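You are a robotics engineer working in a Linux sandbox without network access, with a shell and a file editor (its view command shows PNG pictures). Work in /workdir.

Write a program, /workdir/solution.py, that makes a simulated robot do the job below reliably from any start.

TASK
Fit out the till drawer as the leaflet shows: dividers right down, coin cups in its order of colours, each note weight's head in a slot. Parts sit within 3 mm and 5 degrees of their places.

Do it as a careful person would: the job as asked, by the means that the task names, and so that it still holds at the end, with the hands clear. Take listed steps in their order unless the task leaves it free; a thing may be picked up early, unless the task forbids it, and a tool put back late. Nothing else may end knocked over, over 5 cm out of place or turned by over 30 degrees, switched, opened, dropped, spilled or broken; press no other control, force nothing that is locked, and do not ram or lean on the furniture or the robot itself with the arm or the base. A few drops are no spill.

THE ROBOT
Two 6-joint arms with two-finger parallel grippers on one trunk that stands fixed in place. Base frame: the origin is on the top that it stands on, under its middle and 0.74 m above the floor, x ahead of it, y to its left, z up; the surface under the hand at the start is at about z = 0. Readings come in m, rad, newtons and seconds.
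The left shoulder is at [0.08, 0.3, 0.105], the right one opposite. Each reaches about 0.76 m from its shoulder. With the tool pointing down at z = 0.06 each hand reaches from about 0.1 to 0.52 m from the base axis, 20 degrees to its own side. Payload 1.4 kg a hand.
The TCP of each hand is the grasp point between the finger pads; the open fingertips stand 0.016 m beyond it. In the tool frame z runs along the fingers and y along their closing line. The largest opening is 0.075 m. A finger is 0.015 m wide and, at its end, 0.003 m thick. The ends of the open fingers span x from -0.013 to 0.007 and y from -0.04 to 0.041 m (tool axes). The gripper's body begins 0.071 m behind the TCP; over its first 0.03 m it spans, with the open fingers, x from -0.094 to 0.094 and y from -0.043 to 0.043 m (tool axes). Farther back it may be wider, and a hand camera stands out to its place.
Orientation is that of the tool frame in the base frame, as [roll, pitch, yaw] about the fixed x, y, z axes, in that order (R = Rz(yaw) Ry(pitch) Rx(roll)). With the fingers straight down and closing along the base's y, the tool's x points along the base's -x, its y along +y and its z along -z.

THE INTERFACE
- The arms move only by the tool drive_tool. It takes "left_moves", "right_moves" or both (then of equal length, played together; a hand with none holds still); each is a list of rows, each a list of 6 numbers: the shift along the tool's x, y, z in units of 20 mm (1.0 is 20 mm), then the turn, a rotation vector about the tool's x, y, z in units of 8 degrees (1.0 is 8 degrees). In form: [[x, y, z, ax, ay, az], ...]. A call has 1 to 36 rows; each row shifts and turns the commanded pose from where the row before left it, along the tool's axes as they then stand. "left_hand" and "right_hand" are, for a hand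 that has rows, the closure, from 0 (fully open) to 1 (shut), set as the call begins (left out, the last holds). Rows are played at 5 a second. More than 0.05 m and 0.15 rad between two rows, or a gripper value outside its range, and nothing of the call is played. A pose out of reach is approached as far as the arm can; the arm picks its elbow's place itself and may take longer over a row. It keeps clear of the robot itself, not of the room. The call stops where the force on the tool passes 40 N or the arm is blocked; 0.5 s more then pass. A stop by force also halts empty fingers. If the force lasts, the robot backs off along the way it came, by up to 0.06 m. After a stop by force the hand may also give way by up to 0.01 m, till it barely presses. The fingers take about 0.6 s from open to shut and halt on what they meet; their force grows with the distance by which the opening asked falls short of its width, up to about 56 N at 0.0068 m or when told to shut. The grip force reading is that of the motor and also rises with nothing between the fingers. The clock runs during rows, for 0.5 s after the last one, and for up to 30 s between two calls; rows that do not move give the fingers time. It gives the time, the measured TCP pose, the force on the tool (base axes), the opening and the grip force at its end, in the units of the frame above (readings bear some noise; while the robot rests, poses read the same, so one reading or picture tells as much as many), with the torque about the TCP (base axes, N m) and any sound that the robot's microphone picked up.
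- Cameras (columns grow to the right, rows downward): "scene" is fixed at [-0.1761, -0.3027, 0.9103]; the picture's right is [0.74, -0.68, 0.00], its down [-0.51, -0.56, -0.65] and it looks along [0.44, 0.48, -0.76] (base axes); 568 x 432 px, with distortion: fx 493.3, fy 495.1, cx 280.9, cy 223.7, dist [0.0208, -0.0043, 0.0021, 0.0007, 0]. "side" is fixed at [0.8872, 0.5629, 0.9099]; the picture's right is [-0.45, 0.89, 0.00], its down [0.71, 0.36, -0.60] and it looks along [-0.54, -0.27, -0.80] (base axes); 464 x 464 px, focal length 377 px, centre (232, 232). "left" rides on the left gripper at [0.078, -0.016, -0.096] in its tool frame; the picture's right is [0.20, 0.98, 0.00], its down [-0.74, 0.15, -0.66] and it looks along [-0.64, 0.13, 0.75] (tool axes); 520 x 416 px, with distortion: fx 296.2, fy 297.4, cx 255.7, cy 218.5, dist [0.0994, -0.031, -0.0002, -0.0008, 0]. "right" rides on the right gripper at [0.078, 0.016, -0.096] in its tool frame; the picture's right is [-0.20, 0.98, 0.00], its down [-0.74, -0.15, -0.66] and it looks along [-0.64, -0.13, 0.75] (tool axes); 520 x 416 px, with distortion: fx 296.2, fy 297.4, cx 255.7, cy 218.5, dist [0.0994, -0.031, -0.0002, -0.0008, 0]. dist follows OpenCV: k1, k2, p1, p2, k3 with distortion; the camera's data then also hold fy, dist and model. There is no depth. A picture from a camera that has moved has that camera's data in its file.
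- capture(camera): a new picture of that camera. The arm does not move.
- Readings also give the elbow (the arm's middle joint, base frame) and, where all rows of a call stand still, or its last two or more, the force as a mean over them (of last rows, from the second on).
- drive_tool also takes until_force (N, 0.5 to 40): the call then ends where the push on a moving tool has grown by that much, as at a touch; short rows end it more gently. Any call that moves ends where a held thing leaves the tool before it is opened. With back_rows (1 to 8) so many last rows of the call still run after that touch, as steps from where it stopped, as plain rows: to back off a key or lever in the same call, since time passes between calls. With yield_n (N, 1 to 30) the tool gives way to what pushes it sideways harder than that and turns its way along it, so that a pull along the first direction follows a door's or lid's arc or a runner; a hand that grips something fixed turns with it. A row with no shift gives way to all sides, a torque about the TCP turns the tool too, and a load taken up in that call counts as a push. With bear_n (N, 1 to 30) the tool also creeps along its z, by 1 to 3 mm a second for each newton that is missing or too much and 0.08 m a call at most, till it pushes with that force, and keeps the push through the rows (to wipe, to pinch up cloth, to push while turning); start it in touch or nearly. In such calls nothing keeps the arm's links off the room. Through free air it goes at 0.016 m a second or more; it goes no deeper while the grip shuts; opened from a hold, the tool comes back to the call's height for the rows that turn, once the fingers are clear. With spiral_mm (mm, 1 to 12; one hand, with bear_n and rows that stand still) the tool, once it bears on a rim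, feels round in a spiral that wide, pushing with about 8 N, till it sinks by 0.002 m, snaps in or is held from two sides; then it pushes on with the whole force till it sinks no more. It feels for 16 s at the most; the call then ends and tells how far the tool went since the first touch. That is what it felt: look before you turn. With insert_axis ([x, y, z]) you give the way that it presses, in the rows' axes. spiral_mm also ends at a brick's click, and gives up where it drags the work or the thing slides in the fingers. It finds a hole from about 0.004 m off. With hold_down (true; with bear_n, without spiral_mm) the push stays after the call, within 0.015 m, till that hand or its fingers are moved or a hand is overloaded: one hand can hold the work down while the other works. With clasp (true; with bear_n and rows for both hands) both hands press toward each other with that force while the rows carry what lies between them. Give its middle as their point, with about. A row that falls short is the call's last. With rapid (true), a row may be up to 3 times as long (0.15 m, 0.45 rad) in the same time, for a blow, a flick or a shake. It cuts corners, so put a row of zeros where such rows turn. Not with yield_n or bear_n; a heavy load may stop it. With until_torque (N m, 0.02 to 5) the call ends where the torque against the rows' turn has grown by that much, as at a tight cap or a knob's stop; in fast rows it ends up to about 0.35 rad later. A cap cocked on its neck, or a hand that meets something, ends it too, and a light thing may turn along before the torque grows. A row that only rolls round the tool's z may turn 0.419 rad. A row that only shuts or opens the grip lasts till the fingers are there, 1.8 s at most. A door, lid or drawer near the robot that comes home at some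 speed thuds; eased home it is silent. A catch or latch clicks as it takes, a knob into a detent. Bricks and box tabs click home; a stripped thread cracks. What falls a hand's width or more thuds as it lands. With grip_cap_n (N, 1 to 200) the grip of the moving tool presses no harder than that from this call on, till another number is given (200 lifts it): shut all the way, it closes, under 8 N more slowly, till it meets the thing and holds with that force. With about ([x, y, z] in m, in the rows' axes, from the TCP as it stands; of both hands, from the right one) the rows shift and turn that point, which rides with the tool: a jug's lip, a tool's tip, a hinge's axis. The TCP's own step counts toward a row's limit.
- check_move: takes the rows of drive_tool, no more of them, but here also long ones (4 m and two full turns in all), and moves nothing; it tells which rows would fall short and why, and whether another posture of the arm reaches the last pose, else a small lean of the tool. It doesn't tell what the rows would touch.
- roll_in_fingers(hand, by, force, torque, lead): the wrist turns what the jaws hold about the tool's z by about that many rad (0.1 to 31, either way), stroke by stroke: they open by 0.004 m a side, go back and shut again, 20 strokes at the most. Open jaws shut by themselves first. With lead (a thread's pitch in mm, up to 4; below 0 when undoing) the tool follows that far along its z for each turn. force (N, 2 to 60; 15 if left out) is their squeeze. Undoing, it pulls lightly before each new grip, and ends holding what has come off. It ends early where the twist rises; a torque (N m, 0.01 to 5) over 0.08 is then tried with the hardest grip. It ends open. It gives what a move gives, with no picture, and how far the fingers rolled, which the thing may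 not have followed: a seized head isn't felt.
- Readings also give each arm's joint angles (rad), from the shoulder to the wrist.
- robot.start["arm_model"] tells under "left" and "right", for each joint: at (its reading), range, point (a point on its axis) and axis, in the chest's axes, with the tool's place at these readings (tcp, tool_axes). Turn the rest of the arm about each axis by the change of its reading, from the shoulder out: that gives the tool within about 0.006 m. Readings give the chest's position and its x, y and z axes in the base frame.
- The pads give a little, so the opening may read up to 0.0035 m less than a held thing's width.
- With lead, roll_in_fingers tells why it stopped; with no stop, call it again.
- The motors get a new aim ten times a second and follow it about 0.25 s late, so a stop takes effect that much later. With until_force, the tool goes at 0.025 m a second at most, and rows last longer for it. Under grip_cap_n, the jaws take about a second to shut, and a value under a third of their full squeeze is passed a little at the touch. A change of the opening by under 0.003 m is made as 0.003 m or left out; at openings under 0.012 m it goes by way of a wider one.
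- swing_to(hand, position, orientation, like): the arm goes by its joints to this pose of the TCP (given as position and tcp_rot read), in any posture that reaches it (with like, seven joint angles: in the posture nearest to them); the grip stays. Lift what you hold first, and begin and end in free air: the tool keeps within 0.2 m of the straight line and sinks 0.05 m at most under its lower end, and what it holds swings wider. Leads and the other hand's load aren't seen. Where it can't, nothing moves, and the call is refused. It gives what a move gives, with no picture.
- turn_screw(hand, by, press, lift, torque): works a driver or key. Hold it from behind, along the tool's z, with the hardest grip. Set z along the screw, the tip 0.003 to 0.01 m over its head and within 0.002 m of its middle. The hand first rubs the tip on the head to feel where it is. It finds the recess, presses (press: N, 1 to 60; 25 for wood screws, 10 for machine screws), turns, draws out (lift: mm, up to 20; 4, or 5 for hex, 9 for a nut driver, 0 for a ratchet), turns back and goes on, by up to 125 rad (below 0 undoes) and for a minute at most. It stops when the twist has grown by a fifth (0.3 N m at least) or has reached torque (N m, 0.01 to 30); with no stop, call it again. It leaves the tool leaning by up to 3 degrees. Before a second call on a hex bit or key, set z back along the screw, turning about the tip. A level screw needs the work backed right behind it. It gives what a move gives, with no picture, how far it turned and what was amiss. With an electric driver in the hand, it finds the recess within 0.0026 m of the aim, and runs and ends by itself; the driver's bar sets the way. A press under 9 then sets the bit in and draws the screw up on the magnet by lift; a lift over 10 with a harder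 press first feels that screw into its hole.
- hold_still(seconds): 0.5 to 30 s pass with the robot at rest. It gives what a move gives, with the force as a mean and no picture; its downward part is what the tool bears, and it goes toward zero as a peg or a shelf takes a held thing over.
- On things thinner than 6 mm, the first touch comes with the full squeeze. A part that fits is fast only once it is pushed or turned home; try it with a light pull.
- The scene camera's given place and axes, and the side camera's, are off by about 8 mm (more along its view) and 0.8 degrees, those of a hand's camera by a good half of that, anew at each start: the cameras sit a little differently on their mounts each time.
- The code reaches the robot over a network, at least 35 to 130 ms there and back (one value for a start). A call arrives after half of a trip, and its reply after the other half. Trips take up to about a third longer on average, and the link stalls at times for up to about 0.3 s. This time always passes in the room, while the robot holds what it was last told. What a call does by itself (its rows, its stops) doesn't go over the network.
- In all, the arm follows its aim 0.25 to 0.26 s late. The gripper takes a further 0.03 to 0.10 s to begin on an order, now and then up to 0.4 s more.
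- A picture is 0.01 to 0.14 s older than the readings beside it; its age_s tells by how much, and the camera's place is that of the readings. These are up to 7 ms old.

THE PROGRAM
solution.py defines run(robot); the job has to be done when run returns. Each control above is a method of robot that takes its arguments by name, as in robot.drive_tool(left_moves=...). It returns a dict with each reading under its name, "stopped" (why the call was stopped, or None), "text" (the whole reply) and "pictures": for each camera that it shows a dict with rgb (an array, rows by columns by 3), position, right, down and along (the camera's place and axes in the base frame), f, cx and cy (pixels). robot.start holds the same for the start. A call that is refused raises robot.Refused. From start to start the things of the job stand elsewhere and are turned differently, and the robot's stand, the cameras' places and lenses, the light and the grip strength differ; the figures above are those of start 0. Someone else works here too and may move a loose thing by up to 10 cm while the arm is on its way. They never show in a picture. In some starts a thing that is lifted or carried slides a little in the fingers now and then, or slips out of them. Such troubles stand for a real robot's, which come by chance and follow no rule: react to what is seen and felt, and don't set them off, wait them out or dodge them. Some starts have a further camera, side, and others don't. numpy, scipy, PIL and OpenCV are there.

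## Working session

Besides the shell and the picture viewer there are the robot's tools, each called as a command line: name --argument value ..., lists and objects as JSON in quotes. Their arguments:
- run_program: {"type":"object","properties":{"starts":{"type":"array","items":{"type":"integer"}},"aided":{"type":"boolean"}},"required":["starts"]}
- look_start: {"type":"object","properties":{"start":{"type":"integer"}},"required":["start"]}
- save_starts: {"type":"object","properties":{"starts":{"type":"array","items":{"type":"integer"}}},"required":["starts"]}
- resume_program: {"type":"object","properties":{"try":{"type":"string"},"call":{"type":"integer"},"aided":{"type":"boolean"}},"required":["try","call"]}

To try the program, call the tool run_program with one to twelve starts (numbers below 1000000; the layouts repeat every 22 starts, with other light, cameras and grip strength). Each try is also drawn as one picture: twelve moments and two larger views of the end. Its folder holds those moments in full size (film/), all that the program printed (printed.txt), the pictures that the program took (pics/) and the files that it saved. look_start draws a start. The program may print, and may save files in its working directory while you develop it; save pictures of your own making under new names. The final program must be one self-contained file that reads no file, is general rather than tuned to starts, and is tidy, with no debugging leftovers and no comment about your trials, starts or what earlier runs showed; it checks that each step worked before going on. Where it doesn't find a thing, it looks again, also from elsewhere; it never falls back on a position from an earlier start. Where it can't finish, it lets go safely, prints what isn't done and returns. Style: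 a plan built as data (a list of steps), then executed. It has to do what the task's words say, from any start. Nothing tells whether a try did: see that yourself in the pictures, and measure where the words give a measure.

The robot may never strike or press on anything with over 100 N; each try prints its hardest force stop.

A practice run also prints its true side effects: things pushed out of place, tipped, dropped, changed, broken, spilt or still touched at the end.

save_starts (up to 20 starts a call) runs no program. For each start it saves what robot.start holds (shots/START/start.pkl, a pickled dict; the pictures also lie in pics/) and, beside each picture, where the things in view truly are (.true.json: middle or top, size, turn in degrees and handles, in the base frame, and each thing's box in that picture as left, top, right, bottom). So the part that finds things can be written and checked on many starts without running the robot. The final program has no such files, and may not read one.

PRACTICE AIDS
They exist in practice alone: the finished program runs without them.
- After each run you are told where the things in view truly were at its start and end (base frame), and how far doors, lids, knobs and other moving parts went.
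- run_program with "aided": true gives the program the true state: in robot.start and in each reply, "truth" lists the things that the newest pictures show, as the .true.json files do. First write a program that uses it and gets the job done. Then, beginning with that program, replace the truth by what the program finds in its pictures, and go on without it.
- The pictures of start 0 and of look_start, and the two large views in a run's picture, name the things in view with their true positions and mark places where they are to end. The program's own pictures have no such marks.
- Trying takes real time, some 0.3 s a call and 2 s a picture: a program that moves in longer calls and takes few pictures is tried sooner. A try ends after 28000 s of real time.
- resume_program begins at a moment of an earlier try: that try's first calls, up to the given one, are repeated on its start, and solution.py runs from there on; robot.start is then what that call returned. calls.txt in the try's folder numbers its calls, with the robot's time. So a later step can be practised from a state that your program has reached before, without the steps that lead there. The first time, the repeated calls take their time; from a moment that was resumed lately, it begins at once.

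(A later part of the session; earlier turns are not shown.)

```bash
cd /workdir && cat src/b_parts.py src/f_room.py
```

```text
# ---------------------------------------------------------------- the things of the job

Edges = namedtuple("Edges", "points ways faces length")


class Shape:
    """A body made of boxes and upright posts, given in millimetres, with samples of its edges.

    A box is (x0, x1, y0, y1, z0, z1) and a post (x, y, radius, z0, z1).  Each edge sample has
    a point, the edge's direction, and the ways that lead from it over its two faces.  The solid
    is a coarser set of boxes to keep clear of; the patches are boxes for each of its paints.  Other
    things may stand on its floor, which then does not hide their lower edges.
    """

    def __init__(self, boxes, posts=(), solid=None, patches=None, spacing=2.0, floor=-1.0):
        self.floor = floor
        self.boxes = np.array(boxes, float).reshape(-1, 3, 2) * MM
        self.posts = np.array(posts, float).reshape(-1, 5) * MM
        around = [[(x - r, x + r), (y - r, y + r), (z0, z1)] for x, y, r, z0, z1 in self.posts]
        self.solid = np.array(list(self.boxes) + around) if solid is None else np.reshape(solid, (-1, 3, 2)) * MM
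        self.patches = [np.reshape(patch, (-1, 3, 2)) * MM for patch in patches or [boxes]]
        self.bounds = np.stack([self.solid[..., 0].min(0), self.solid[..., 1].max(0)], -1)
        self.corners = np.array(list(itertools.product(*self.bounds)))
        self.middle = self.bounds.mean(1)
        self.radius = np.linalg.norm(self.corners[0] - self.middle)
        self.sharp = self.sample_edges(spacing * MM)
        self.levers = np.sqrt(self.sharp.points.var(0).sum() - self.sharp.points.var(0))      # about each axis

    def holds(self, points):
        spans = points[:, None, :, None] - self.boxes
        return ((spans[..., 0] > 0) & (spans[..., 1] < 0)).all(2).any(1)

    def sample_edges(self, spacing):
        """Samples the edges that stand out, leaving out the seams between boxes."""
        rows = []
        for box, axis, i, j in itertools.product(self.boxes, range(3), (0, 1), (0, 1)):
            way, first, second = np.eye(3)[[axis, (axis + 1) % 3, (axis + 2) % 3]]
            size = box[axis, 1] - box[axis, 0]
            count = max(1, round(size / spacing))
            points = (np.outer(box[axis, 0] + (np.arange(count) + 0.5) * size / count, way)
                      + first * box[:, i] + second * box[:, j])
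            filled = sum(self.holds(points + 0.2 * MM * (a * first + b * second)).astype(int)
                         for a in (-1, 1) for b in (-1, 1))
            rows += [np.r_[point, way, first * (1 - 2 * i), second * (1 - 2 * j), size / count]
                     for point in points[filled == 1]]
        rows = np.array(rows)
        return Edges(rows[:, :3], rows[:, 3:6], rows[:, 6:12].reshape(-1, 2, 3), rows[:, 12])

    def edges(self, eye):
        """The sharp edges, and the outlines of the posts as they are seen from this point."""
        parts = [self.sharp]
        for x, y, radius, low, high in self.posts:
            toward = np.arctan2(eye[1] - y, eye[0] - x)
            count = 10
            share = (np.arange(count) + 0.5) / count
            up = np.tile([0.0, 0.0, 1.0], (count, 1))
            for side in (-1, 1):
                out = turns(2, np.full(count, toward + side * np.pi / 2))[..., 0]
                points = [x, y, 0] + radius * out + up * (low + share * (high - low))[:, None]
                parts.append(Edges(points, up, np.stack([-out, -out], 1), np.full(count, (high - low) / count)))
            rim = turns(2, toward + np.pi * (0.6 + 0.8 * share))
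            parts.append(Edges([x, y, high] + (radius - 0.4 * MM) * rim[..., 0], rim[..., 1],
                               np.stack([-rim[..., 0]] * 2, 1), np.full(count, 0.8 * np.pi * radius / count)))
        return Edges(*map(np.concatenate, zip(*parts)))

    def hides(self, eye, points):
        """Whether the body stands between the eye and each point."""
        rays = points - eye
        reach = np.linalg.norm(rays, axis=1)
        rays = rays / reach[:, None] + 1e-12
        reach = reach - 0.6 * MM
        cuts = (self.boxes - eye[:, None])[None] / rays[:, None, :, None]
        enter = np.minimum(cuts[..., 0], cuts[..., 1]).max(2)
        leave = np.maximum(cuts[..., 0], cuts[..., 1]).min(2)
        hidden = ((leave > enter + 1e-5) & (enter < reach[:, None]) & (leave > 0)).any(1)
        for x, y, radius, low, high in self.posts:
            offset = eye[:2] - (x, y)
            flat, near = (rays[:, :2] ** 2).sum(1), rays[:, :2] @ offset
            square = near ** 2 - flat * (offset @ offset - (radius - 0.5 * MM) ** 2)
            half = np.sqrt(np.maximum(square, 0))
            ends = np.sort((np.array([low, high]) - eye[2]) / rays[:, 2:], 1)
            enter, leave = np.maximum((-near - half) / flat, ends[:, 0]), np.minimum((half - near) / flat, ends[:, 1])
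            hidden |= (leave > enter) & (enter < reach) & (leave > 0)
        return hidden

    def distance(self, points):
        """From each point to the body; below zero inside it."""
        solid = self.solid
        beyond = np.abs(points[..., None, :] - solid.mean(2)) - (solid[..., 1] - solid[..., 0]) / 2
        return (np.linalg.norm(np.maximum(beyond, 0), axis=-1) + np.minimum(beyond.max(-1), 0)).min(-1)


def between(half, gaps):
    """The stretches from -half to half that the gaps, each a (middle, width), leave."""
    ends = [-half] + [middle + side * width / 2 for middle, width in sorted(gaps) for side in (-1, 1)] + [half]
    return list(zip(ends[::2], ends[1::2]))


CROSSINGS = (-84, 0, 84)             # the short dividers' places along the drawer, in mm
BAYS = (-126, -42, 42, 126)          # the middles of the compartments between them
LONG_AT = -43                        # the long divider's place across the drawer
RACK_SLOTS = (-75, -25, 25, 75)
FLOOR, RIM = 8 * MM, 60 * MM         # the drawer's floor and the top of its walls
DIVIDER_HEIGHT = 46 * MM


def drawer_shape():
    """The origin is under the middle of the inside; y runs from the green front to the back."""
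    grooves = [(x, 7) for x in CROSSINGS]
    boxes = [(-185, 185, -140, -124, 0, 66), (-177, 177, -124, 134, 0, 8), (-177, 177, -124, -118, 8, 60),
             (-177, 177, 127.5, 134, 8, 60), (-177, -171, -118, 112, 8, 60), (171, 177, -118, 112, 8, 60)]
    boxes += [(*x, -118, -112, 8, 60) for x in between(171, grooves)]
    boxes += [(*x, *y, 8, 60) for x in ((-171, -165), (165, 171)) for y in between(112, [(LONG_AT, 7)])]
    boxes += [(*x, 112, 118, 8, 60) for x in between(177, grooves + [(x, 7.4) for x in BAYS])]
    boxes += [(*x, 118, 127.5, 8, 60) for x in between(177, [(x, 15.4) for x in BAYS])]
    solid = boxes[:2] + [(-177, 177, -124, -112, 0, 60), (-177, 177, 112, 134, 0, 60), (-177, -165, -124, 134, 0, 60),
                         (165, 177, -124, 134, 0, 60), (-12, 12, -162, -140, 0, 46)]
    return Shape(boxes, solid=solid, patches=[boxes[:1], boxes[1:]], spacing=3, floor=FLOOR)


def divider_shape(half, notches, low, high):
    """Along x, standing on z = 0; the notches are cut between the heights low and high."""
    whole = (high, 46) if low == 0 else (0, low)
    boxes = [(-half, half, -3, 3, *whole)] + [(*x, -3, 3, low, high) for x in between(half, notches)]
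    return Shape(boxes, solid=[(-half, half, -3, 3, 0, 46)])


DRAWER = drawer_shape()
RACK = Shape([(-95, 95, -80, 80, 0, 6)] + [(*x, -80, 80, 6, 18) for x in between(95, [(x, 8) for x in RACK_SLOTS])],
             solid=[(-95, 95, -80, 80, 0, 18)], spacing=3)
LONG = divider_shape(169, [(x, 8) for x in CROSSINGS], 22.5, 46)
SHORT = divider_shape(116, [(LONG_AT, 7)], 0, 23.4)
CUP = Shape([(-38, 38, -32, 32, 0, 3), (-38, 38, -32, -29.4, 3, 38), (-38, 38, 29.4, 32, 3, 38),
             (-38, -35.4, -29.4, 29.4, 3, 38), (35.4, 38, -29.4, 29.4, 3, 38), (-2, 2, -29.4, 29.4, 3, 38)])
WEIGHT = Shape([(-7.4, 7.4, -54.8, 38.7, 0, 5.1), (-2, 2, 33.7, 38.7, 5.1, 17.5), (-2, 2, 38.7, 49, 0, 17.5),
                (-6, 6, 49, 54.7, 0, 17.5)], posts=[(0, 0, 3.5, 5.1, 21.5), (0, 0, 6, 21.5, 41.5)], spacing=1.5)
LEAFLET = Shape([(-210, 210, 0, 1, 0, 298), (64, 188, -0.5, 0, 26, 114)],          # the sheet and its plan view
                solid=[(-212, 212, -4, 4, -12, 302), (-212, 212, 0, 175, -12, 200)], spacing=4,
                patches=[[(x0, x1, -1, -0.6, z0, z1) for x0, x1, z0, z1 in areas] for areas in (
                    [(10, 200, 272, 292), (-200, 200, 141, 151), (-200, -100, 6, 20), (-190, 200, 225, 238)],
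                    [(66, 186, 56, 112), (-55, 20, 70, 95), (-175, -122, 178, 200)])])
LEAFLET_LEAN = pose((0, 0, 10 * MM), (-30 * DEG, 0, 0))
PLAN_CUPS = [(x * MM, 0, 40 * MM) for x in (81.7, 111.7, 141.7, 171.7)]            # where the plan shows the cups


def lying(shape, about_x=0, about_y=0):
    """The pose of a thing that is turned by so many degrees and laid on the table."""
    turned = pose(turn=np.multiply((about_x, about_y, 0), DEG))
    corners = carry(turned, shape.corners)
    return pose(-np.r_[corners[:, :2].mean(0), corners[:, 2].min()]) @ turned


# How a dropped thing may come to rest.
RESTS = {LONG: [lying(LONG, angle) for angle in (0, 45, 90)],
         SHORT: [lying(SHORT, angle) for angle in (0, 45, -45, 90, -90)],
         CUP: [lying(CUP, *roll) for roll in ((0, 0), (90, 0), (0, 90), (180, 0))],
         WEIGHT: [lying(WEIGHT, 0, angle) for angle in (0, 90, -90)]}

# Colours against the table's: a line through (log red/green, log blue/green), its width, and the log brightness.
Paint = namedtuple("Paint", "line width levels")
PAINTS = {
    "table": Paint([(-0.02, 0.03), (0.02, -0.03)], 0.04, (-1.2, 0.6)),
    "wood": Paint([(0.17, -0.28), (0.42, -0.57)], 0.065, (-1.0, 1.2)),
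    "green": Paint([(-0.14, -0.22), (0.0, -0.24)], 0.07, (-1.6, 0.4)),
    "walnut": Paint([(0.24, -0.26), (0.43, -0.55)], 0.07, (-2.0, -0.1)),
    "birch": Paint([(0.16, -0.28), (0.24, -0.36)], 0.05, (-0.6, 0.9)),
    "brass": Paint([(0.06, -0.12), (0.12, -0.42), (0.27, -0.65), (0.38, -1.0)], 0.09, (-1.4, 1.5)),
    "red": Paint([(0.5, -0.12), (1.6, -0.45)], 0.14, (-2.6, 0.5)),
    "yellow": Paint([(0.25, -0.6), (0.33, -1.1), (0.45, -1.9)], 0.1, (-2.0, 0.5)),
    "blue": Paint([(-0.14, 0.24), (-0.6, 0.55)], 0.07, (-2.2, 0.1)),
    "white": Paint([(0.08, -0.1), (0.15, -0.2)], 0.045, (-1.0, 1.2)),
}
CUP_COLOURS = ("red", "yellow", "blue", "white")

# The places in the drawer.
LONG_SEAT = flat_pose(0, LONG_AT * MM, 0, FLOOR)
SHORT_SEATS = [flat_pose(x * MM, 0, np.pi / 2, FLOOR) for x in CROSSINGS]
CUP_SEATS = [flat_pose(x * MM, -79 * MM, 0, FLOOR) for x in BAYS]
WEIGHT_SEATS = [flat_pose(x * MM, 70.9 * MM, 0, FLOOR) for x in BAYS]


# ---------------------------------------------------------------- keeping clear, and finding ways

STAND = Shape([(-400, 45, -50, 50, 0, 1000)])                 # the pole between the arms
UNSEEN = Shape([(-100, 900, -900, 900, 0, 75), (490, 900, -900, 900, 0, 290)])
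LOW = Shape([(-100, 900, -900, 900, 0, 30)])                  # where a thing may have been put meanwhile
ROOMY = 14 * MM                                               # the gap that a travelling arm keeps
JOINT_EFFORT = np.array([1, 1, 1, 0.7, 0.7, 0.4])
BEARINGS = (0.7, 0.27, -0.16, -0.59, -1.02, -1.45, -1.88)     # turns of an arm's base, from inward to outward


def raised(bearing):
    """A posture high over the table with the camera looking down."""
    return np.array([bearing, -0.35, 1.62, 1.45, 1.25, 1.72])


PARKED = raised(-1.02)


class Part(Frame):
    """A thing on the table.  It has no pose until it has been found."""

    def __init__(self, estimate, name, shape, paint, rest=np.eye(4)):
        super().__init__(estimate)
        self.name, self.shape, self.paint, self.rest = name, shape, paint, rest
        self.grip, self.failures = None, 0
        self.inspected = self.doubted = self.fallen = False

    @property
    def known(self):
        return self.local is not None and (not isinstance(self.parent, Part) or self.parent.known)

    def forget(self):
        self.parent = self.local = None

    def jog(self, share):
        """Allows for a move: over the table, leaning in the rack, or between the pads, where a round thing may spin."""
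        if self.grip is None:
            level = pose_of(self.pose[:3, :3].T, (0, 0, 0))
            self.loosen(share * sigmas_of([3, 3, 0], [0, 0, 0.1 / self.shape.radius]), level)
            if isinstance(self.parent, Part) and self.parent.shape is RACK:
                self.loosen(share * sigmas_of(0, [3, 0, 0]))
        else:
            spin = 4 if len(self.shape.posts) else 0.15
            self.loosen(share * sigmas_of([4, 0.1, 4], [0.15, 4, spin]), self.grip.spot)

    @property
    def middle(self):
        return carry(self.pose, self.shape.middle)

    @property
    def corners(self):
        return carry(self.pose, self.shape.corners)

    @property
    def tipped(self):
        return self.pose[2, 2] < 0.4

    def balls(self, at):
        """Middles and radii of balls that enclose it at this pose."""
        size = np.diff(self.shape.bounds)[:, 0]
        counts = np.ceil(size / 0.024).astype(int)
        grid = [low + (np.arange(n) + 0.5) * side / n for (low, _), side, n in zip(self.shape.bounds, size, counts)]
        middles = np.array(list(itertools.product(*grid)))
        return carry(at, middles), np.full(len(middles), 0.55 * (size / counts).max())


def ball_gaps(middles, radii, others, other_radii):
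    """From each ball to the nearest of the other balls."""
    squares = (middles ** 2).sum(-1)[..., None] + (others ** 2).sum(-1) - 2 * middles @ others.T
    return (np.sqrt(np.maximum(squares, 0)) - other_radii).min(-1) - radii


def behind_balls(eye, points, middles, radii):
    """Whether one of the balls stands between the eye and each point.  Also takes arrays of eyes."""
    rays, middles = points - eye[..., None, :], middles - eye[..., None, :]
    reach = np.linalg.norm(rays, axis=-1, keepdims=True)
    along = (rays / reach) @ np.swapaxes(middles, -1, -2)
    inside = radii ** 2 - (middles ** 2).sum(-1)[..., None, :] + along ** 2
    return ((inside > 0) & (along > 0) & (along < reach)).any(-1)


def farthest(start, end, is_free):
    """How far the straight joint move gets: the end itself, or a posture short of the first one that is not free."""
    path = np.linspace(start, end, int(np.abs(end - start).max() / 0.035) + 3)
    for first in range(1, len(path), 16):
        blocked = np.flatnonzero(~is_free(path[first:first + 16]))
        if len(blocked):
            return path[max(first + blocked[0] - 3, 0)]
    return end


def shortened(corners, is_free):
    """Cuts the corners of a way, from one end and then from the other."""
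    for _ in range(2):
        stops = [q for a, b in zip(corners, corners[1:]) for q in (a, (2 * a + b) / 3, (a + 2 * b) / 3)] + corners[-1:]
        kept = [0]
        while kept[-1] < len(stops) - 1:
            kept.append(next((i for i in range(len(stops) - 1, kept[-1] + 1, -1)
                              if farthest(stops[kept[-1]], stops[i], is_free) is stops[i]), kept[-1] + 1))
        corners = [stops[i] for i in kept[::-1]]
    return corners


class Room:
    """The arms and the things around them, as they are believed to stand."""

    def __init__(self, robot):
        self.estimate = Estimate()
        self.arms = {hand: Arm(robot, self.estimate, hand) for hand in HANDS}
        self.random = np.random.default_rng(0)
        self.parts = []
        self.drawer = self.add("drawer", DRAWER, "green wood")
        self.rack = self.add("rack", RACK, "birch")
        self.leaflet = self.add("leaflet", LEAFLET, "white wood", LEAFLET_LEAN)
        self.dividers = [self.add("long divider", LONG, "walnut")] + [
            self.add("short divider", SHORT, "walnut") for _ in CROSSINGS]
        self.cups = {colour: self.add(colour + " cup", CUP, colour) for colour in CUP_COLOURS}
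        self.weights = [self.add("note weight", WEIGHT, "brass") for _ in BAYS]
        for divider, x in zip(self.dividers, RACK_SLOTS):
            divider.put(flat_pose(x * MM, 0, np.pi / 2, 6 * MM), sigmas_of([3, 0.6, 0.3], [1.5, 0.2, 0.4]), self.rack)
        self.surveyed, self.table_middle = False, 0.0

    def add(self, *description):
        self.parts.append(Part(self.estimate, *description))
        return self.parts[-1]

    def family(self, part):
        return [part] + [other for other in self.parts if other.parent is part]

    def other(self, arm):
        return self.arms[HANDS[1 - HANDS.index(arm.hand)]]

    def obstacles(self, but=()):
        held = [arm.held for arm in self.arms.values()]
        found = [(part.shape, part.pose) for part in self.parts if part.known and part not in [*but, *held]]
        return found + [(STAND, np.eye(4))] + ([] if self.surveyed else [(UNSEEN, np.eye(4))])

    def has_space_for(self, part):
        """Whether no other thing stands where this one is thought to be."""
        return all(shape.distance(carry(inverse(at), part.middle)) > (0.01 if shape is part.shape else -0.006)
                   for shape, at in self.obstacles(self.family(part)) if shape is not UNSEEN)

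    def body(self, arm, q=None, opening=None, load=True):
        """The balls of the arm, and of what it holds, in these postures."""
        q = arm.tool.posture if q is None else q
        middles = arm.chain.balls(q, arm.opening if opening is None else opening)
        if arm.held is None or not load:
            return middles, BALL_RADII
        local, radii = arm.held.balls(arm.held.local)
        tool = arm.chain.tool(q)
        held = local @ np.swapaxes(tool[..., :3, :3], -1, -2) + tool[..., None, :3, 3]
        return np.concatenate([held, middles], -2), np.r_[radii, BALL_RADII]

    def clearance(self, arm, q, opening=None, obstacles=None, load=True, alone=False):
        """The least gap between the arm and anything else, for each of these postures."""
        middles, radii = self.body(arm, q, opening, load)
        front = len(radii) - len(ARM_BALLS)
        folded = np.linalg.norm(middles[..., :front, None, :] - middles[..., None, -7:, :], axis=-1)
        folded = (folded - radii[:front, None] - radii[-7:]).min((-1, -2))
        middles, radii = middles[..., :-2, :], radii[:-2]
        gaps = middles[..., 2] - radii
        radii = np.broadcast_to(radii, gaps.shape)
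        for shape, at in self.obstacles() if obstacles is None else obstacles:
            local = carry(inverse(at), middles)
            beyond = np.maximum(local - shape.bounds[:, 1], shape.bounds[:, 0] - local)
            near = np.maximum(np.maximum(beyond[..., 0], beyond[..., 1]), beyond[..., 2]) < radii + 0.04
            gaps[near] = np.minimum(gaps[near], shape.distance(local[near]) - radii[near])
        if not alone:
            gaps = np.minimum(gaps, ball_gaps(middles, radii, *self.body(self.other(arm))) - 0.015)
        return np.minimum(gaps.min(-1), np.minimum(folded, 0.04))

    def clearances(self, arm, postures):
        """The gaps in many postures to look or to turn in, which should also be well over the table."""
        obstacles = self.obstacles() + [(LOW, np.eye(4))]
        return in_batches(lambda some: self.clearance(arm, some, obstacles=obstacles), postures, 100)

    def route(self, arm, goal, roomy):
        """The corners of a free way to the goal, or None.  Two trees of free moves grow till they meet."""
        start, random = arm.tool.posture, self.random
        ends = np.array([start, goal])
        gaps, tightest = self.clearance(arm, ends) - 2 * MM, min(*arm.margin(ends), 0) - 0.02

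        def is_free(path):
            """Near its ends the way may be as tight as they are, but it has to get out of touch at once."""
            away = np.linalg.norm(path[:, None] - ends, axis=-1)
            needed = np.maximum(gaps + 0.03 * away, np.minimum(gaps + 10 * roomy * away, -2 * MM)).min(1)
            return (self.clearance(arm, path) >= np.minimum(needed, roomy)) & (arm.margin(path) > tightest)

        count = 1500
        aims = start + random.choice([0, 0, 0.3, 0.5, 0.7, 1, 1], (count, 1)) * (goal - start)
        aims += random.uniform(0.2, 1, (count, 1)) * np.linspace(0.7, 2, count)[:, None] * (
            np.array([0, -0.4, -0.25, 0.15, 0, 0]) + random.normal(0, 1, (count, 6)) * [0.4, 0.3, 0.3, 0.3, 0.3, 0.6])
        aims = aims[arm.margin(aims) > 0.03]
        trees = [[start]], [[goal]]
        for turn, aim in enumerate([goal, *aims[self.clearances(arm, aims) > roomy][:400]]):
            for tree in trees[::(-1) ** turn]:
                way = min(tree, key=lambda way: (((way[-1] - aim) * JOINT_EFFORT) ** 2).sum())
                reached = farthest(way[-1], aim, is_free)
                tree.append(way + [reached])
                met, aim = reached is aim, reached
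            if met:
                return shortened(trees[0][-1] + trees[1][-1][-2::-1], is_free)
        return None

    def travel(self, arm, goal, opening=None, ask_way=True):
        """Takes the arm to this posture.  The other arm, if it is empty and in the way, gives way."""
        if np.isnan(goal).any():
            raise Trouble(f"the {arm.hand} hand cannot reach")
        for roomy in (ROOMY, ROOMY, 0.6 * ROOMY, 0.3 * ROOMY):
            corners = self.route(arm, goal, roomy)
            if corners is not None:
                arm.take_command()
                arm.droop = arm.droop / 2
                if arm.follow(arm.paced(corners, 0.022 if arm.held else 0.03), opening):
                    return
                raise Trouble(f"the {arm.hand} arm was stopped on its way")
            if ask_way and self.other(arm).held is None:
                with contextlib.suppress(Trouble):
                    self.park(self.other(arm), ask_way=False)
        raise Trouble(f"no free way for the {arm.hand} arm")

    def park(self, arm, ask_way=True):
        if np.abs(arm.tool.posture - PARKED).max() > 0.2:
            self.travel(arm, PARKED, None if arm.held else 0, ask_way)

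    def vantages(self, arm, points, distances, subject=None, avoid=None):
        """Free postures from which the arm's camera sees these points, the best first."""
        count, uniform = 12000, self.random.uniform
        aims = Rotation.from_euler("ZYZ", np.c_[uniform(0, 2 * np.pi, count), np.arccos(uniform(-1, -0.45, count)),
                                                uniform(0, 2 * np.pi, count)])
        away = uniform(*distances, count)
        cameras = np.tile(np.eye(4), (count, 1, 1))
        cameras[:, :3, 3] = points.mean(0) - away[:, None] * aims.as_matrix()[:, :, 2]
        past_fingers = Rotation.from_rotvec(uniform([-0.5, -0.4, 0], [-0.1, 0.4, 0], (count, 3)))
        cameras[:, :3, :3] = (aims * past_fingers).as_matrix()
        postures = arm.chain.solve(cameras @ inverse(arm.camera.local))
        usable = np.flatnonzero((arm.margin(postures) > 0.05) & (np.abs(postures[:, 0] + 0.4) < 1.7))[:500]
        usable = usable[self.clearances(arm, postures[usable]) > 1.5 * ROOMY]
        if len(usable) == 0:
            return []
        postures, cameras, away = postures[usable], cameras[usable], away[usable]
        own, radii = self.body(arm, postures)
        eyes = cameras[:, :3, 3]
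        local = (points - eyes[:, None]) @ cameras[:, :3, :3]
        seen = (np.abs(local[..., 0]) < 0.76 * local[..., 2]) & (np.abs(local[..., 1]) < 0.64 * local[..., 2])
        before_lens = np.linalg.norm(own[0] - eyes[0], axis=1) > 0.06
        for balls in ((own[:, before_lens], radii[before_lens]), self.body(self.other(arm), load=False)):
            seen &= ~behind_balls(eyes, points, *balls)
        effort = np.linalg.norm((postures - arm.tool.posture) * JOINT_EFFORT, axis=1)
        worth = seen.mean(1) * (distances[0] / away) ** 0.5 * (eyes[:, 2] / away) ** 0.3 - 0.02 * effort
        if avoid:
            worth[ball_gaps(own, radii, *avoid).min(-1) < 0.04] = -1
        best = [i for i in np.argsort(-worth)[:40] if worth[i] > 0]
        for shape, at in self.obstacles([subject]):
            for i in best if shape is not UNSEEN else []:
                worth[i] *= 1 - 0.9 * shape.hides(carry(inverse(at), eyes[i]), carry(inverse(at), points)).mean()
        return [postures[i] for i in sorted(best, key=lambda i: -worth[i])]
```

```bash
cd /workdir && cat src/h_eyes.py; cat dev/fault.py dev/thaw.py; for f in /tmp/fa.txt /tmp/fb.txt; do tail -n 5 $f; done; ps aux | grep python | head
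```

```text
# ---------------------------------------------------------------- looking at things

TABLE_TINT = (-0.07, 0.1, -0.65)
VAGUE = 14 * MM
SURE, LIKELY, FAINT = 0.6, 0.48, 0.3                     # qualities of a find
Find = namedtuple("Find", "quality pose spread pattern", defaults=(None, None, None))


def is_good(found):
    return found.score > 0.4 and found.length > 70 and found.share > 0.3 or found.score > 0.65 and found.length > 300


class Eyes:
    """Takes pictures and brings the room's beliefs into line with them."""

    def __init__(self, robot, room):
        self.robot, self.room = robot, room
        self.cameras = {hand: arm.camera for hand, arm in room.arms.items()}
        for name, picture in robot.start["pictures"].items():
            if name not in HANDS:
                self.cameras[name] = Frame(room.estimate)
                self.cameras[name].put(camera_pose(picture), sigmas_of([10, 10, 20], 1.0))
        self.table_tints = {name: [] for name in self.cameras}

    def take(self, name):
        return self.develop(name, self.robot.capture(camera=name)["pictures"][name])

    def develop(self, name, picture):
        """Makes a view of a picture, balancing its colours on the table, the bluest large thing in sight."""
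        view = View(picture, self.cameras[name])
        points = carry(inverse(view.camera.pose), self.room.random.uniform([0.05, -0.45, 0], [0.55, 0.45, 0], (800, 3)))
        points = points[view.inside(view.project(points)) & (points[:, 2] > 0.05)]
        self.table_tints[name] += list(sample(view.tints, view.project(points[~self.hider(view, None)(points)])))
        tints = np.array(self.table_tints[name] or [TABLE_TINT])
        blueness = tints[:, 1] - tints[:, 0]
        view.tints -= np.median(tints[np.abs(blueness - np.percentile(blueness, 80, method="nearest")) < 0.06], 0)
        return view

    def hider(self, view, part):
        """A test of whether the robot or another thing hides points, given in the camera's frame."""
        back = inverse(view.camera.pose)
        bodies = [self.room.body(arm, load=False) for arm in self.room.arms.values()]
        middles, radii = carry(back, np.vstack([body[0] for body in bodies])), np.tile(BALL_RADII, 2)
        keep = np.linalg.norm(middles, axis=1) > 0.055
        others = [(other.shape, inverse(back @ other.pose)) for other in self.room.parts
                  if other.known and other is not part]

        def hidden(points):
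            eye = np.zeros(3)
            out = behind_balls(eye, points, middles[keep], radii[keep] + MM)
            for shape, into in others:
                middle = carry(inverse(into), shape.middle)
                near = ~out & behind_balls(eye, 10 * points, middle[None], np.array([shape.radius]))
                near |= ~out & (np.linalg.norm(middle) < shape.radius)
                if near.any():
                    out[near] = shape.hides(into[:3, 3], np.maximum(carry(into, points[near]), (-1, -1, shape.floor)))
            return out
        return hidden

    def outline(self, view, part):
        return outline(view, part.shape, part.seen_from(view.camera), self.hider(view, part))

    def believe(self, view, part, found):
        """Takes a fit into the filter, less what the guess had added to it."""
        jacobian = part.jacobian(view.camera)
        step = to_twist(inverse(part.seen_from(view.camera)) @ found.pose)
        pull = found.information @ step + np.linalg.solve(part.spread(view.camera) + 1e-12 * np.eye(6), step)
        floor = np.diag(sigmas_of(0.15, 0.15 * MM / part.shape.radius / DEG) ** 2)
        soften = np.linalg.inv(np.eye(6) + found.information @ floor)
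        self.room.estimate.absorb(jacobian, soften @ found.information, soften @ pull)

    def measure(self, view, part):
        return fit(view, part, part.seen_from(view.camera), part.spread(view.camera),
                   self.hider(view, part), self.room.random)

    def track(self, view, parts=None):
        """Measures these things, or else all known ones, each carrier before what it carries.  Gives the fits.

        Where it is only vaguely known how a thing stands to the camera, a like one could be taken for it.
        So, unless it was asked for, it then has to be in plain view and may not be one of a carrier's row.
        """
        fits = {}
        for part in sorted(parts or self.room.parts, key=lambda part: part.parent is not None):
            if part.known:
                found = self.measure(view, part)
                vague = parts is None and np.trace(part.spread(view.camera)[:2, :2]) > VAGUE ** 2
                if vague and (part.parent is not None or found.score < 0.6 or found.share < 0.45):
                    found = Fit(found.pose)
                if part.paint == "brass":         # it mirrors what is around it, which dulls its edges
                    found = found._replace(score=1.3 * found.score)
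                if is_good(found):
                    self.believe(view, part, found)
                fits[part] = found
        return fits

    def watch(self, arms, parts):
        """Measures things with these hands' cameras.  Gives those that are seen.

        Where they fit badly, it tries whether they have shifted, or a camera sits otherwise to its fingers.
        """
        estimate, views, trials = self.room.estimate, [self.take(arm.hand) for arm in arms], []
        before = estimate.save()
        for share, camera_mm, handicap in ((0, 0, 0), (1, 0, 0.12), (2.5, 3, 0.2)):
            estimate.restore(before)
            for part in parts:
                part.jog(share)
            for arm in arms:
                arm.tool.strain(2 * share)
                arm.camera.loosen(sigmas_of(camera_mm if arm.held else 0, 0))
            fits = [pair for view in views for pair in self.track(view, parts).items()]
            matches = [edge_matches(view, part.paint, self.outline(view, part)) for view in views for part in parts]
            merit = sum(some.sum() / max(len(some), 80) for some in matches) - handicap
            trials.append((merit, {part for part, found in fits if is_good(found)}, estimate.save()))
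            if all(found.score > 0.6 or found.length < 70 for _, found in fits):
                break
        _, seen, best = max(trials, key=lambda trial: trial[0])
        estimate.restore(best)
        return seen

    def rate(self, view, part, pattern):
        """Fits a thing that has just been put somewhere, and what it carries, to the view.  Tells how well it fits.

        The worst of the group weighs as much as the rest, since a row of like things also fits one place aside.
        """
        fits = []
        for member in self.room.family(part):
            fits.append(self.measure(view, member))
            if fits[-1].length > 70 and fits[-1].score > 0.25:
                self.believe(view, member, fits[-1])
        lengths = [found.length for found in fits]
        if sum(lengths) < 100 or not self.room.has_space_for(part):
            return 0
        score, weakest = np.average([(found.score, found.weakest) for found in fits], 0, lengths)
        score = np.sqrt(score * min([found.score for found in fits if found.length > 150] + [score]))
        in_sight = min(np.mean([found.share for found in fits]) / (0.62 if len(fits) == 1 else 0.52), 1) ** 2
        at, hidden, painted = part.seen_from(view.camera), self.hider(view, part), []
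        for paint, spots in pattern.marks.items():
            spots = carry(inverse(pattern.rest), spots)
            seen = carry(at, spots[~part.shape.hides(inverse(at)[:3, 3], spots)])
            pixels = view.project(seen[view.inside(view.project(seen)) & ~hidden(seen)])
            painted.append((sample(view.paint(paint), pixels).sum() + 0.5) / (len(pixels) + 1))
        return in_sight * np.cbrt(score * weakest * min(painted))

    def unexplained(self, view, parts):
        """Marks the pixels that show neither the robot nor one of these things."""
        mask = np.ones(view.image.shape[:2], np.float32)
        back = inverse(view.camera.pose)
        for part in parts:
            if part.known:
                for box in part.shape.boxes:
                    corners = carry(back @ part.pose, list(itertools.product(*box)))
                    if corners[:, 2].min() > 0.02:
                        cv2.fillConvexPoly(mask, cv2.convexHull(view.project(corners).round().astype(np.int32)), 0)
        for arm in self.room.arms.values():
            for middle, radius in zip(carry(back, self.room.body(arm, load=False)[0]), BALL_RADII):
                if middle[2] > 1.5 * radius and np.abs(middle[:2]).max() < 1.2 * middle[2]:
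                    pixel = view.project(middle).round().astype(int)
                    cv2.circle(mask, pixel, int(view.focal[0] * radius / middle[2]), 0, -1)
        return cv2.erode(mask, np.ones((5, 5)))

    def search(self, view, part, enough):
        """Seeks a thing anew on the table and takes its best place if that fits well enough.  Gives the find.

        The best place is also tried the other way round; in doubt, the thing points as it did before.
        """
        estimate, random = self.room.estimate, self.room.random
        pattern = template([(member.shape, part.rest if member is part else member.local, member.paint)
                            for member in self.room.family(part)], random)
        kept, former = estimate.save(), yaw_of(part.pose) if part.known else None
        part.forget()
        blank, best = estimate.save(), Find(0)
        for place in [*propose(view, pattern, self.unexplained(view, self.room.parts), random), None]:
            if place is None and best.quality < FAINT:
                break
            place = flat_pose(*best.pose[:2, 3], yaw_of(best.pose) + np.pi) if place is None else place
            part.put(place, sigmas_of([300, 300, 0.3], [0.1, 0.1, 4 if part.shape.radius > 0.1 else 8]))
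            reach = np.linalg.norm((place - view.camera.pose)[:3, 3])
            estimate.absorb(part.jacobian(view.camera)[:2], np.eye(2) / (0.015 * reach) ** 2, np.zeros(2))
            part.shift(part.rest)
            quality = self.rate(view, part, pattern) * (0.9 if former and np.cos(yaw_of(place) - former) < 0 else 1)
            if quality > best.quality:
                best = Find(quality, part.pose)
                kept = estimate.save() if quality >= enough else kept
            estimate.restore(blank)
        estimate.restore(kept)
        return best

    def guess_fallen(self, view, part, around):
        """Rough guesses at how a thing may lie around a point, on the table or on other things."""
        random, guesses = self.room.random, []
        unexplained = self.unexplained(view, [other for other in self.room.parts if other.paint == part.paint])
        for rest, tilted in itertools.product(RESTS[part.shape], (False, True)):
            pattern = template([(part.shape, rest, part.paint)], random)
            turning = np.minimum(6 * MM / part.shape.levers, 0.2)
            if not tilted:
                turning = np.maximum(turning * np.abs(rest[2, :3]), 1 * DEG)
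            for place in propose(view, pattern, unexplained, random, around, tilted, count=3):
                ray = unit(carry(inverse(place @ rest), view.camera.pose[:3, 3]))
                spread = np.diag(np.r_[np.full(3, 3 * MM), turning] ** 2)
                spread[:3, :3] += np.outer(ray, ray) * (18 * MM) ** 2
                guesses.append(Find(0, place @ rest, spread, pattern))
        return guesses

    def try_guess(self, view, part, guess, keep=False):
        """Fits a guess at a missing thing to the view.  Gives the find; one that lies level counts for more."""
        estimate = self.room.estimate
        blank = estimate.save()
        part.put(guess.pose, sigmas_of(2, 1))
        estimate.spread[part.slots, part.slots] += guess.spread
        quality = self.rate(view, part, guess.pattern) * (1 if np.abs(part.pose[2, :3]).max() > 0.997 else 0.92)
        found = Find(quality, part.pose, part.spread(view.camera), guess.pattern)
        if not keep:
            estimate.restore(blank)
        return found

    def support(self, view, part, turn):
        """How well the edges that a half turn of a thing and its load would change are seen, before and after it."""
        sides = []
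        for _ in range(2):
            sides.append([(member.paint, self.outline(view, member)) for member in self.room.family(part)])
            part.shift(turn)
        support = [0, 0]
        for side, (own, other) in enumerate((sides, sides[::-1])):
            others = np.vstack([lines.pixels for _, lines in other])
            for paint, lines in own:
                apart = (np.linalg.norm(lines.pixels[:, None] - others, axis=-1) > 2.5).all(1)
                support[side] += (edge_matches(view, paint, lines) - 0.3)[apart].sum()
        return support

    def turn_right(self, views, part):
        """Puts right a thing that was taken the wrong way round or, if it seems tipped, the wrong way up."""
        axes = np.eye(3)[0 if part.tipped and part.shape is not WEIGHT else 2:]
        pivot = pose((0, 0, part.shape.middle[2]))
        half_turns = [pivot @ pose(turn=np.pi * axis) @ inverse(pivot) for axis in axes]
        support = np.zeros((len(half_turns), 2))
        for view in views:
            support += [self.support(view, part, turn) for turn in half_turns]
        gains = support[:, 1] - np.maximum(support[:, 0], 0)
        if gains.max() > 1.5:
            part.shift(half_turns[gains.argmax()])
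            for member in self.room.family(part):
                member.jog(1)

# dev: lets go of chosen things on their way, to practise the recovery
_instrument=instrument
def instrument(R,F):
    S=_instrument(R,F); room=F.room
    rng=np.random.default_rng(int(abs(R.start['pictures']['scene']['position'][0])*1e5))
    todo={(LONG,SHORT):rng.integers(0,4),(CUP,):rng.integers(0,4),(WEIGHT,):rng.integers(0,3)}; seen={k:set() for k in todo}
    travel=room.travel
    def trav(arm,goal,*a,**k):
        p=arm.held
        for key in todo:
            if p is not None and p.shape in key and p not in seen[key]:
                seen[key].add(p)
                if len(seen[key])-1==todo[key]:
                    corners=room.route(arm,goal,ROOMY)
                    if corners is None: break
                    path=arm.paced(corners,.022); n=int(rng.integers(2,max(3,min(len(path)-2,16))))
                    arm.take_command(); arm.follow(path[:n]); arm.held=None
                    arm.follow(path[n:n+2],min(p.grip.width+.012,.075)); at=p.pose
                    arm.set_fingers(0); arm.held=p; dbg(f'#{len(R.log)} FAULT drop {p.name} row {n}/{len(path)}',tw(at))
                    arm.take_readings(R.log[-1]['reply'])
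        return travel(arm,goal,*a,**k)
    room.travel=trav
    return S
"""thaw.py CASE...: runs the current seek_fallen on the recorded views of frozen cases"""
import sys,os; sys.path.insert(0,'/workdir/dev')
from tools import *
import sol; from sol import *
logs={}; ims=[]; V=os.environ.get('V')
def thaw(case):
    run,i=case.split('-')
    if run not in logs: logs.clear(); logs[run]=load(run)
    st,log=logs[run]
    class Rb:
        start=st; Refused=Exception; at=int(i)
        def capture(s,camera): s.at+=1; return log[s.at-1]['reply']
    R=Rb()
    class U(pickle.Unpickler):
        def persistent_load(s,p): return R if p=='robot' else None if p=='fn' else getattr(sol,p)
    F,part=U(open(f'/workdir/dev/cases/{case}.pkl','rb')).load()
    for o in [F,F.room,F.eyes,F.scout,F.hands,*F.room.arms.values()]:
        for k in [k for k,v in vars(o).items() if v is None and hasattr(type(o),k)]: delattr(o,k)
    return F,part,R,log
if __name__=='__main__':
  for case in sys.argv[1:]:
    case=os.path.basename(case).replace('.pkl',''); F,part,R,log=thaw(case); t=time.time(); i0=R.at; near=part.middle; nv=[0]; last=[]
    ends=[int(l.split('-> #')[1].split()[0]) if '-> #' in l else i0+40 for l in open(f'/workdir/runs/{case.split("-")[0]}/dbg.txt') if l.startswith(f'#{i0} locate')]; end=ends[0] if ends else i0+30
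    def views_of(*a,**k):
        while R.at<end:
            e=log[R.at]
            if e['call']=='capture' and e['args']['camera'] in HANDS: nv[0]+=1; yield F.room.arms[e['args']['camera']]; continue
            if e['call']!='capture': F.room.arms[e['args'].get('hand') or ('left' if 'left_moves' in e['args'] else 'right')].take_readings(e['reply'])
            R.at+=1
    F.scout.views_of=views_of
    tg=F.eyes.try_guess
    def try_guess(view,p,g,*a,**k):
        f=tg(view,p,g,*a,**k); last[:]=[view]
        if V and f.quality>.25: print(f'     v{nv[0]} {"old" if g.quality else "new"} q{f.quality:.2f}',np.round(carry(f.pose,p.shape.middle)*1e3),'up',np.round(f.pose[2,:3],2))
        return f
    F.eyes.try_guess=try_guess
    ok=F.scout.seek_fallen(part)
    T=[t for e in log[i0:end] for t in e['reply'].get('truth') or [] if t['name']==('coin cup' if 'cup' in part.name else part.name)]
    s=''
    if ok:
        z=carry(part.pose,part.shape.sharp.points)[:,2]; tr=min(T,key=lambda t:np.linalg.norm(t['centre']-part.middle)); ims.append(label(draw(F.eyes,last[0],[part]),case))
        s=f"err {np.round((part.middle-tr['centre'])*1e3)} z {z.min()*1e3:.0f}..{z.max()*1e3:.0f} true {np.round(np.array(tr['foot_top_z'])*1e3)} up {np.round(part.pose[2,:3],2)} moved {np.linalg.norm((near-part.middle)[:2])*1e3:.0f}"
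    elif last: ims.append(label(draw(F.eyes,last[0],[F.room.drawer]),case+' FAIL'))
    print(case,part.name,ok,f'views {nv[0]}',s,f'{time.time()-t:.0f}s',flush=True)
  if ims: tile(ims,3,os.environ.get('OUT','/workdir/dev/m.png'))
agent     3995  0.0  0.0   4320  2608 ?        S    02:22   0:00 grep python
```

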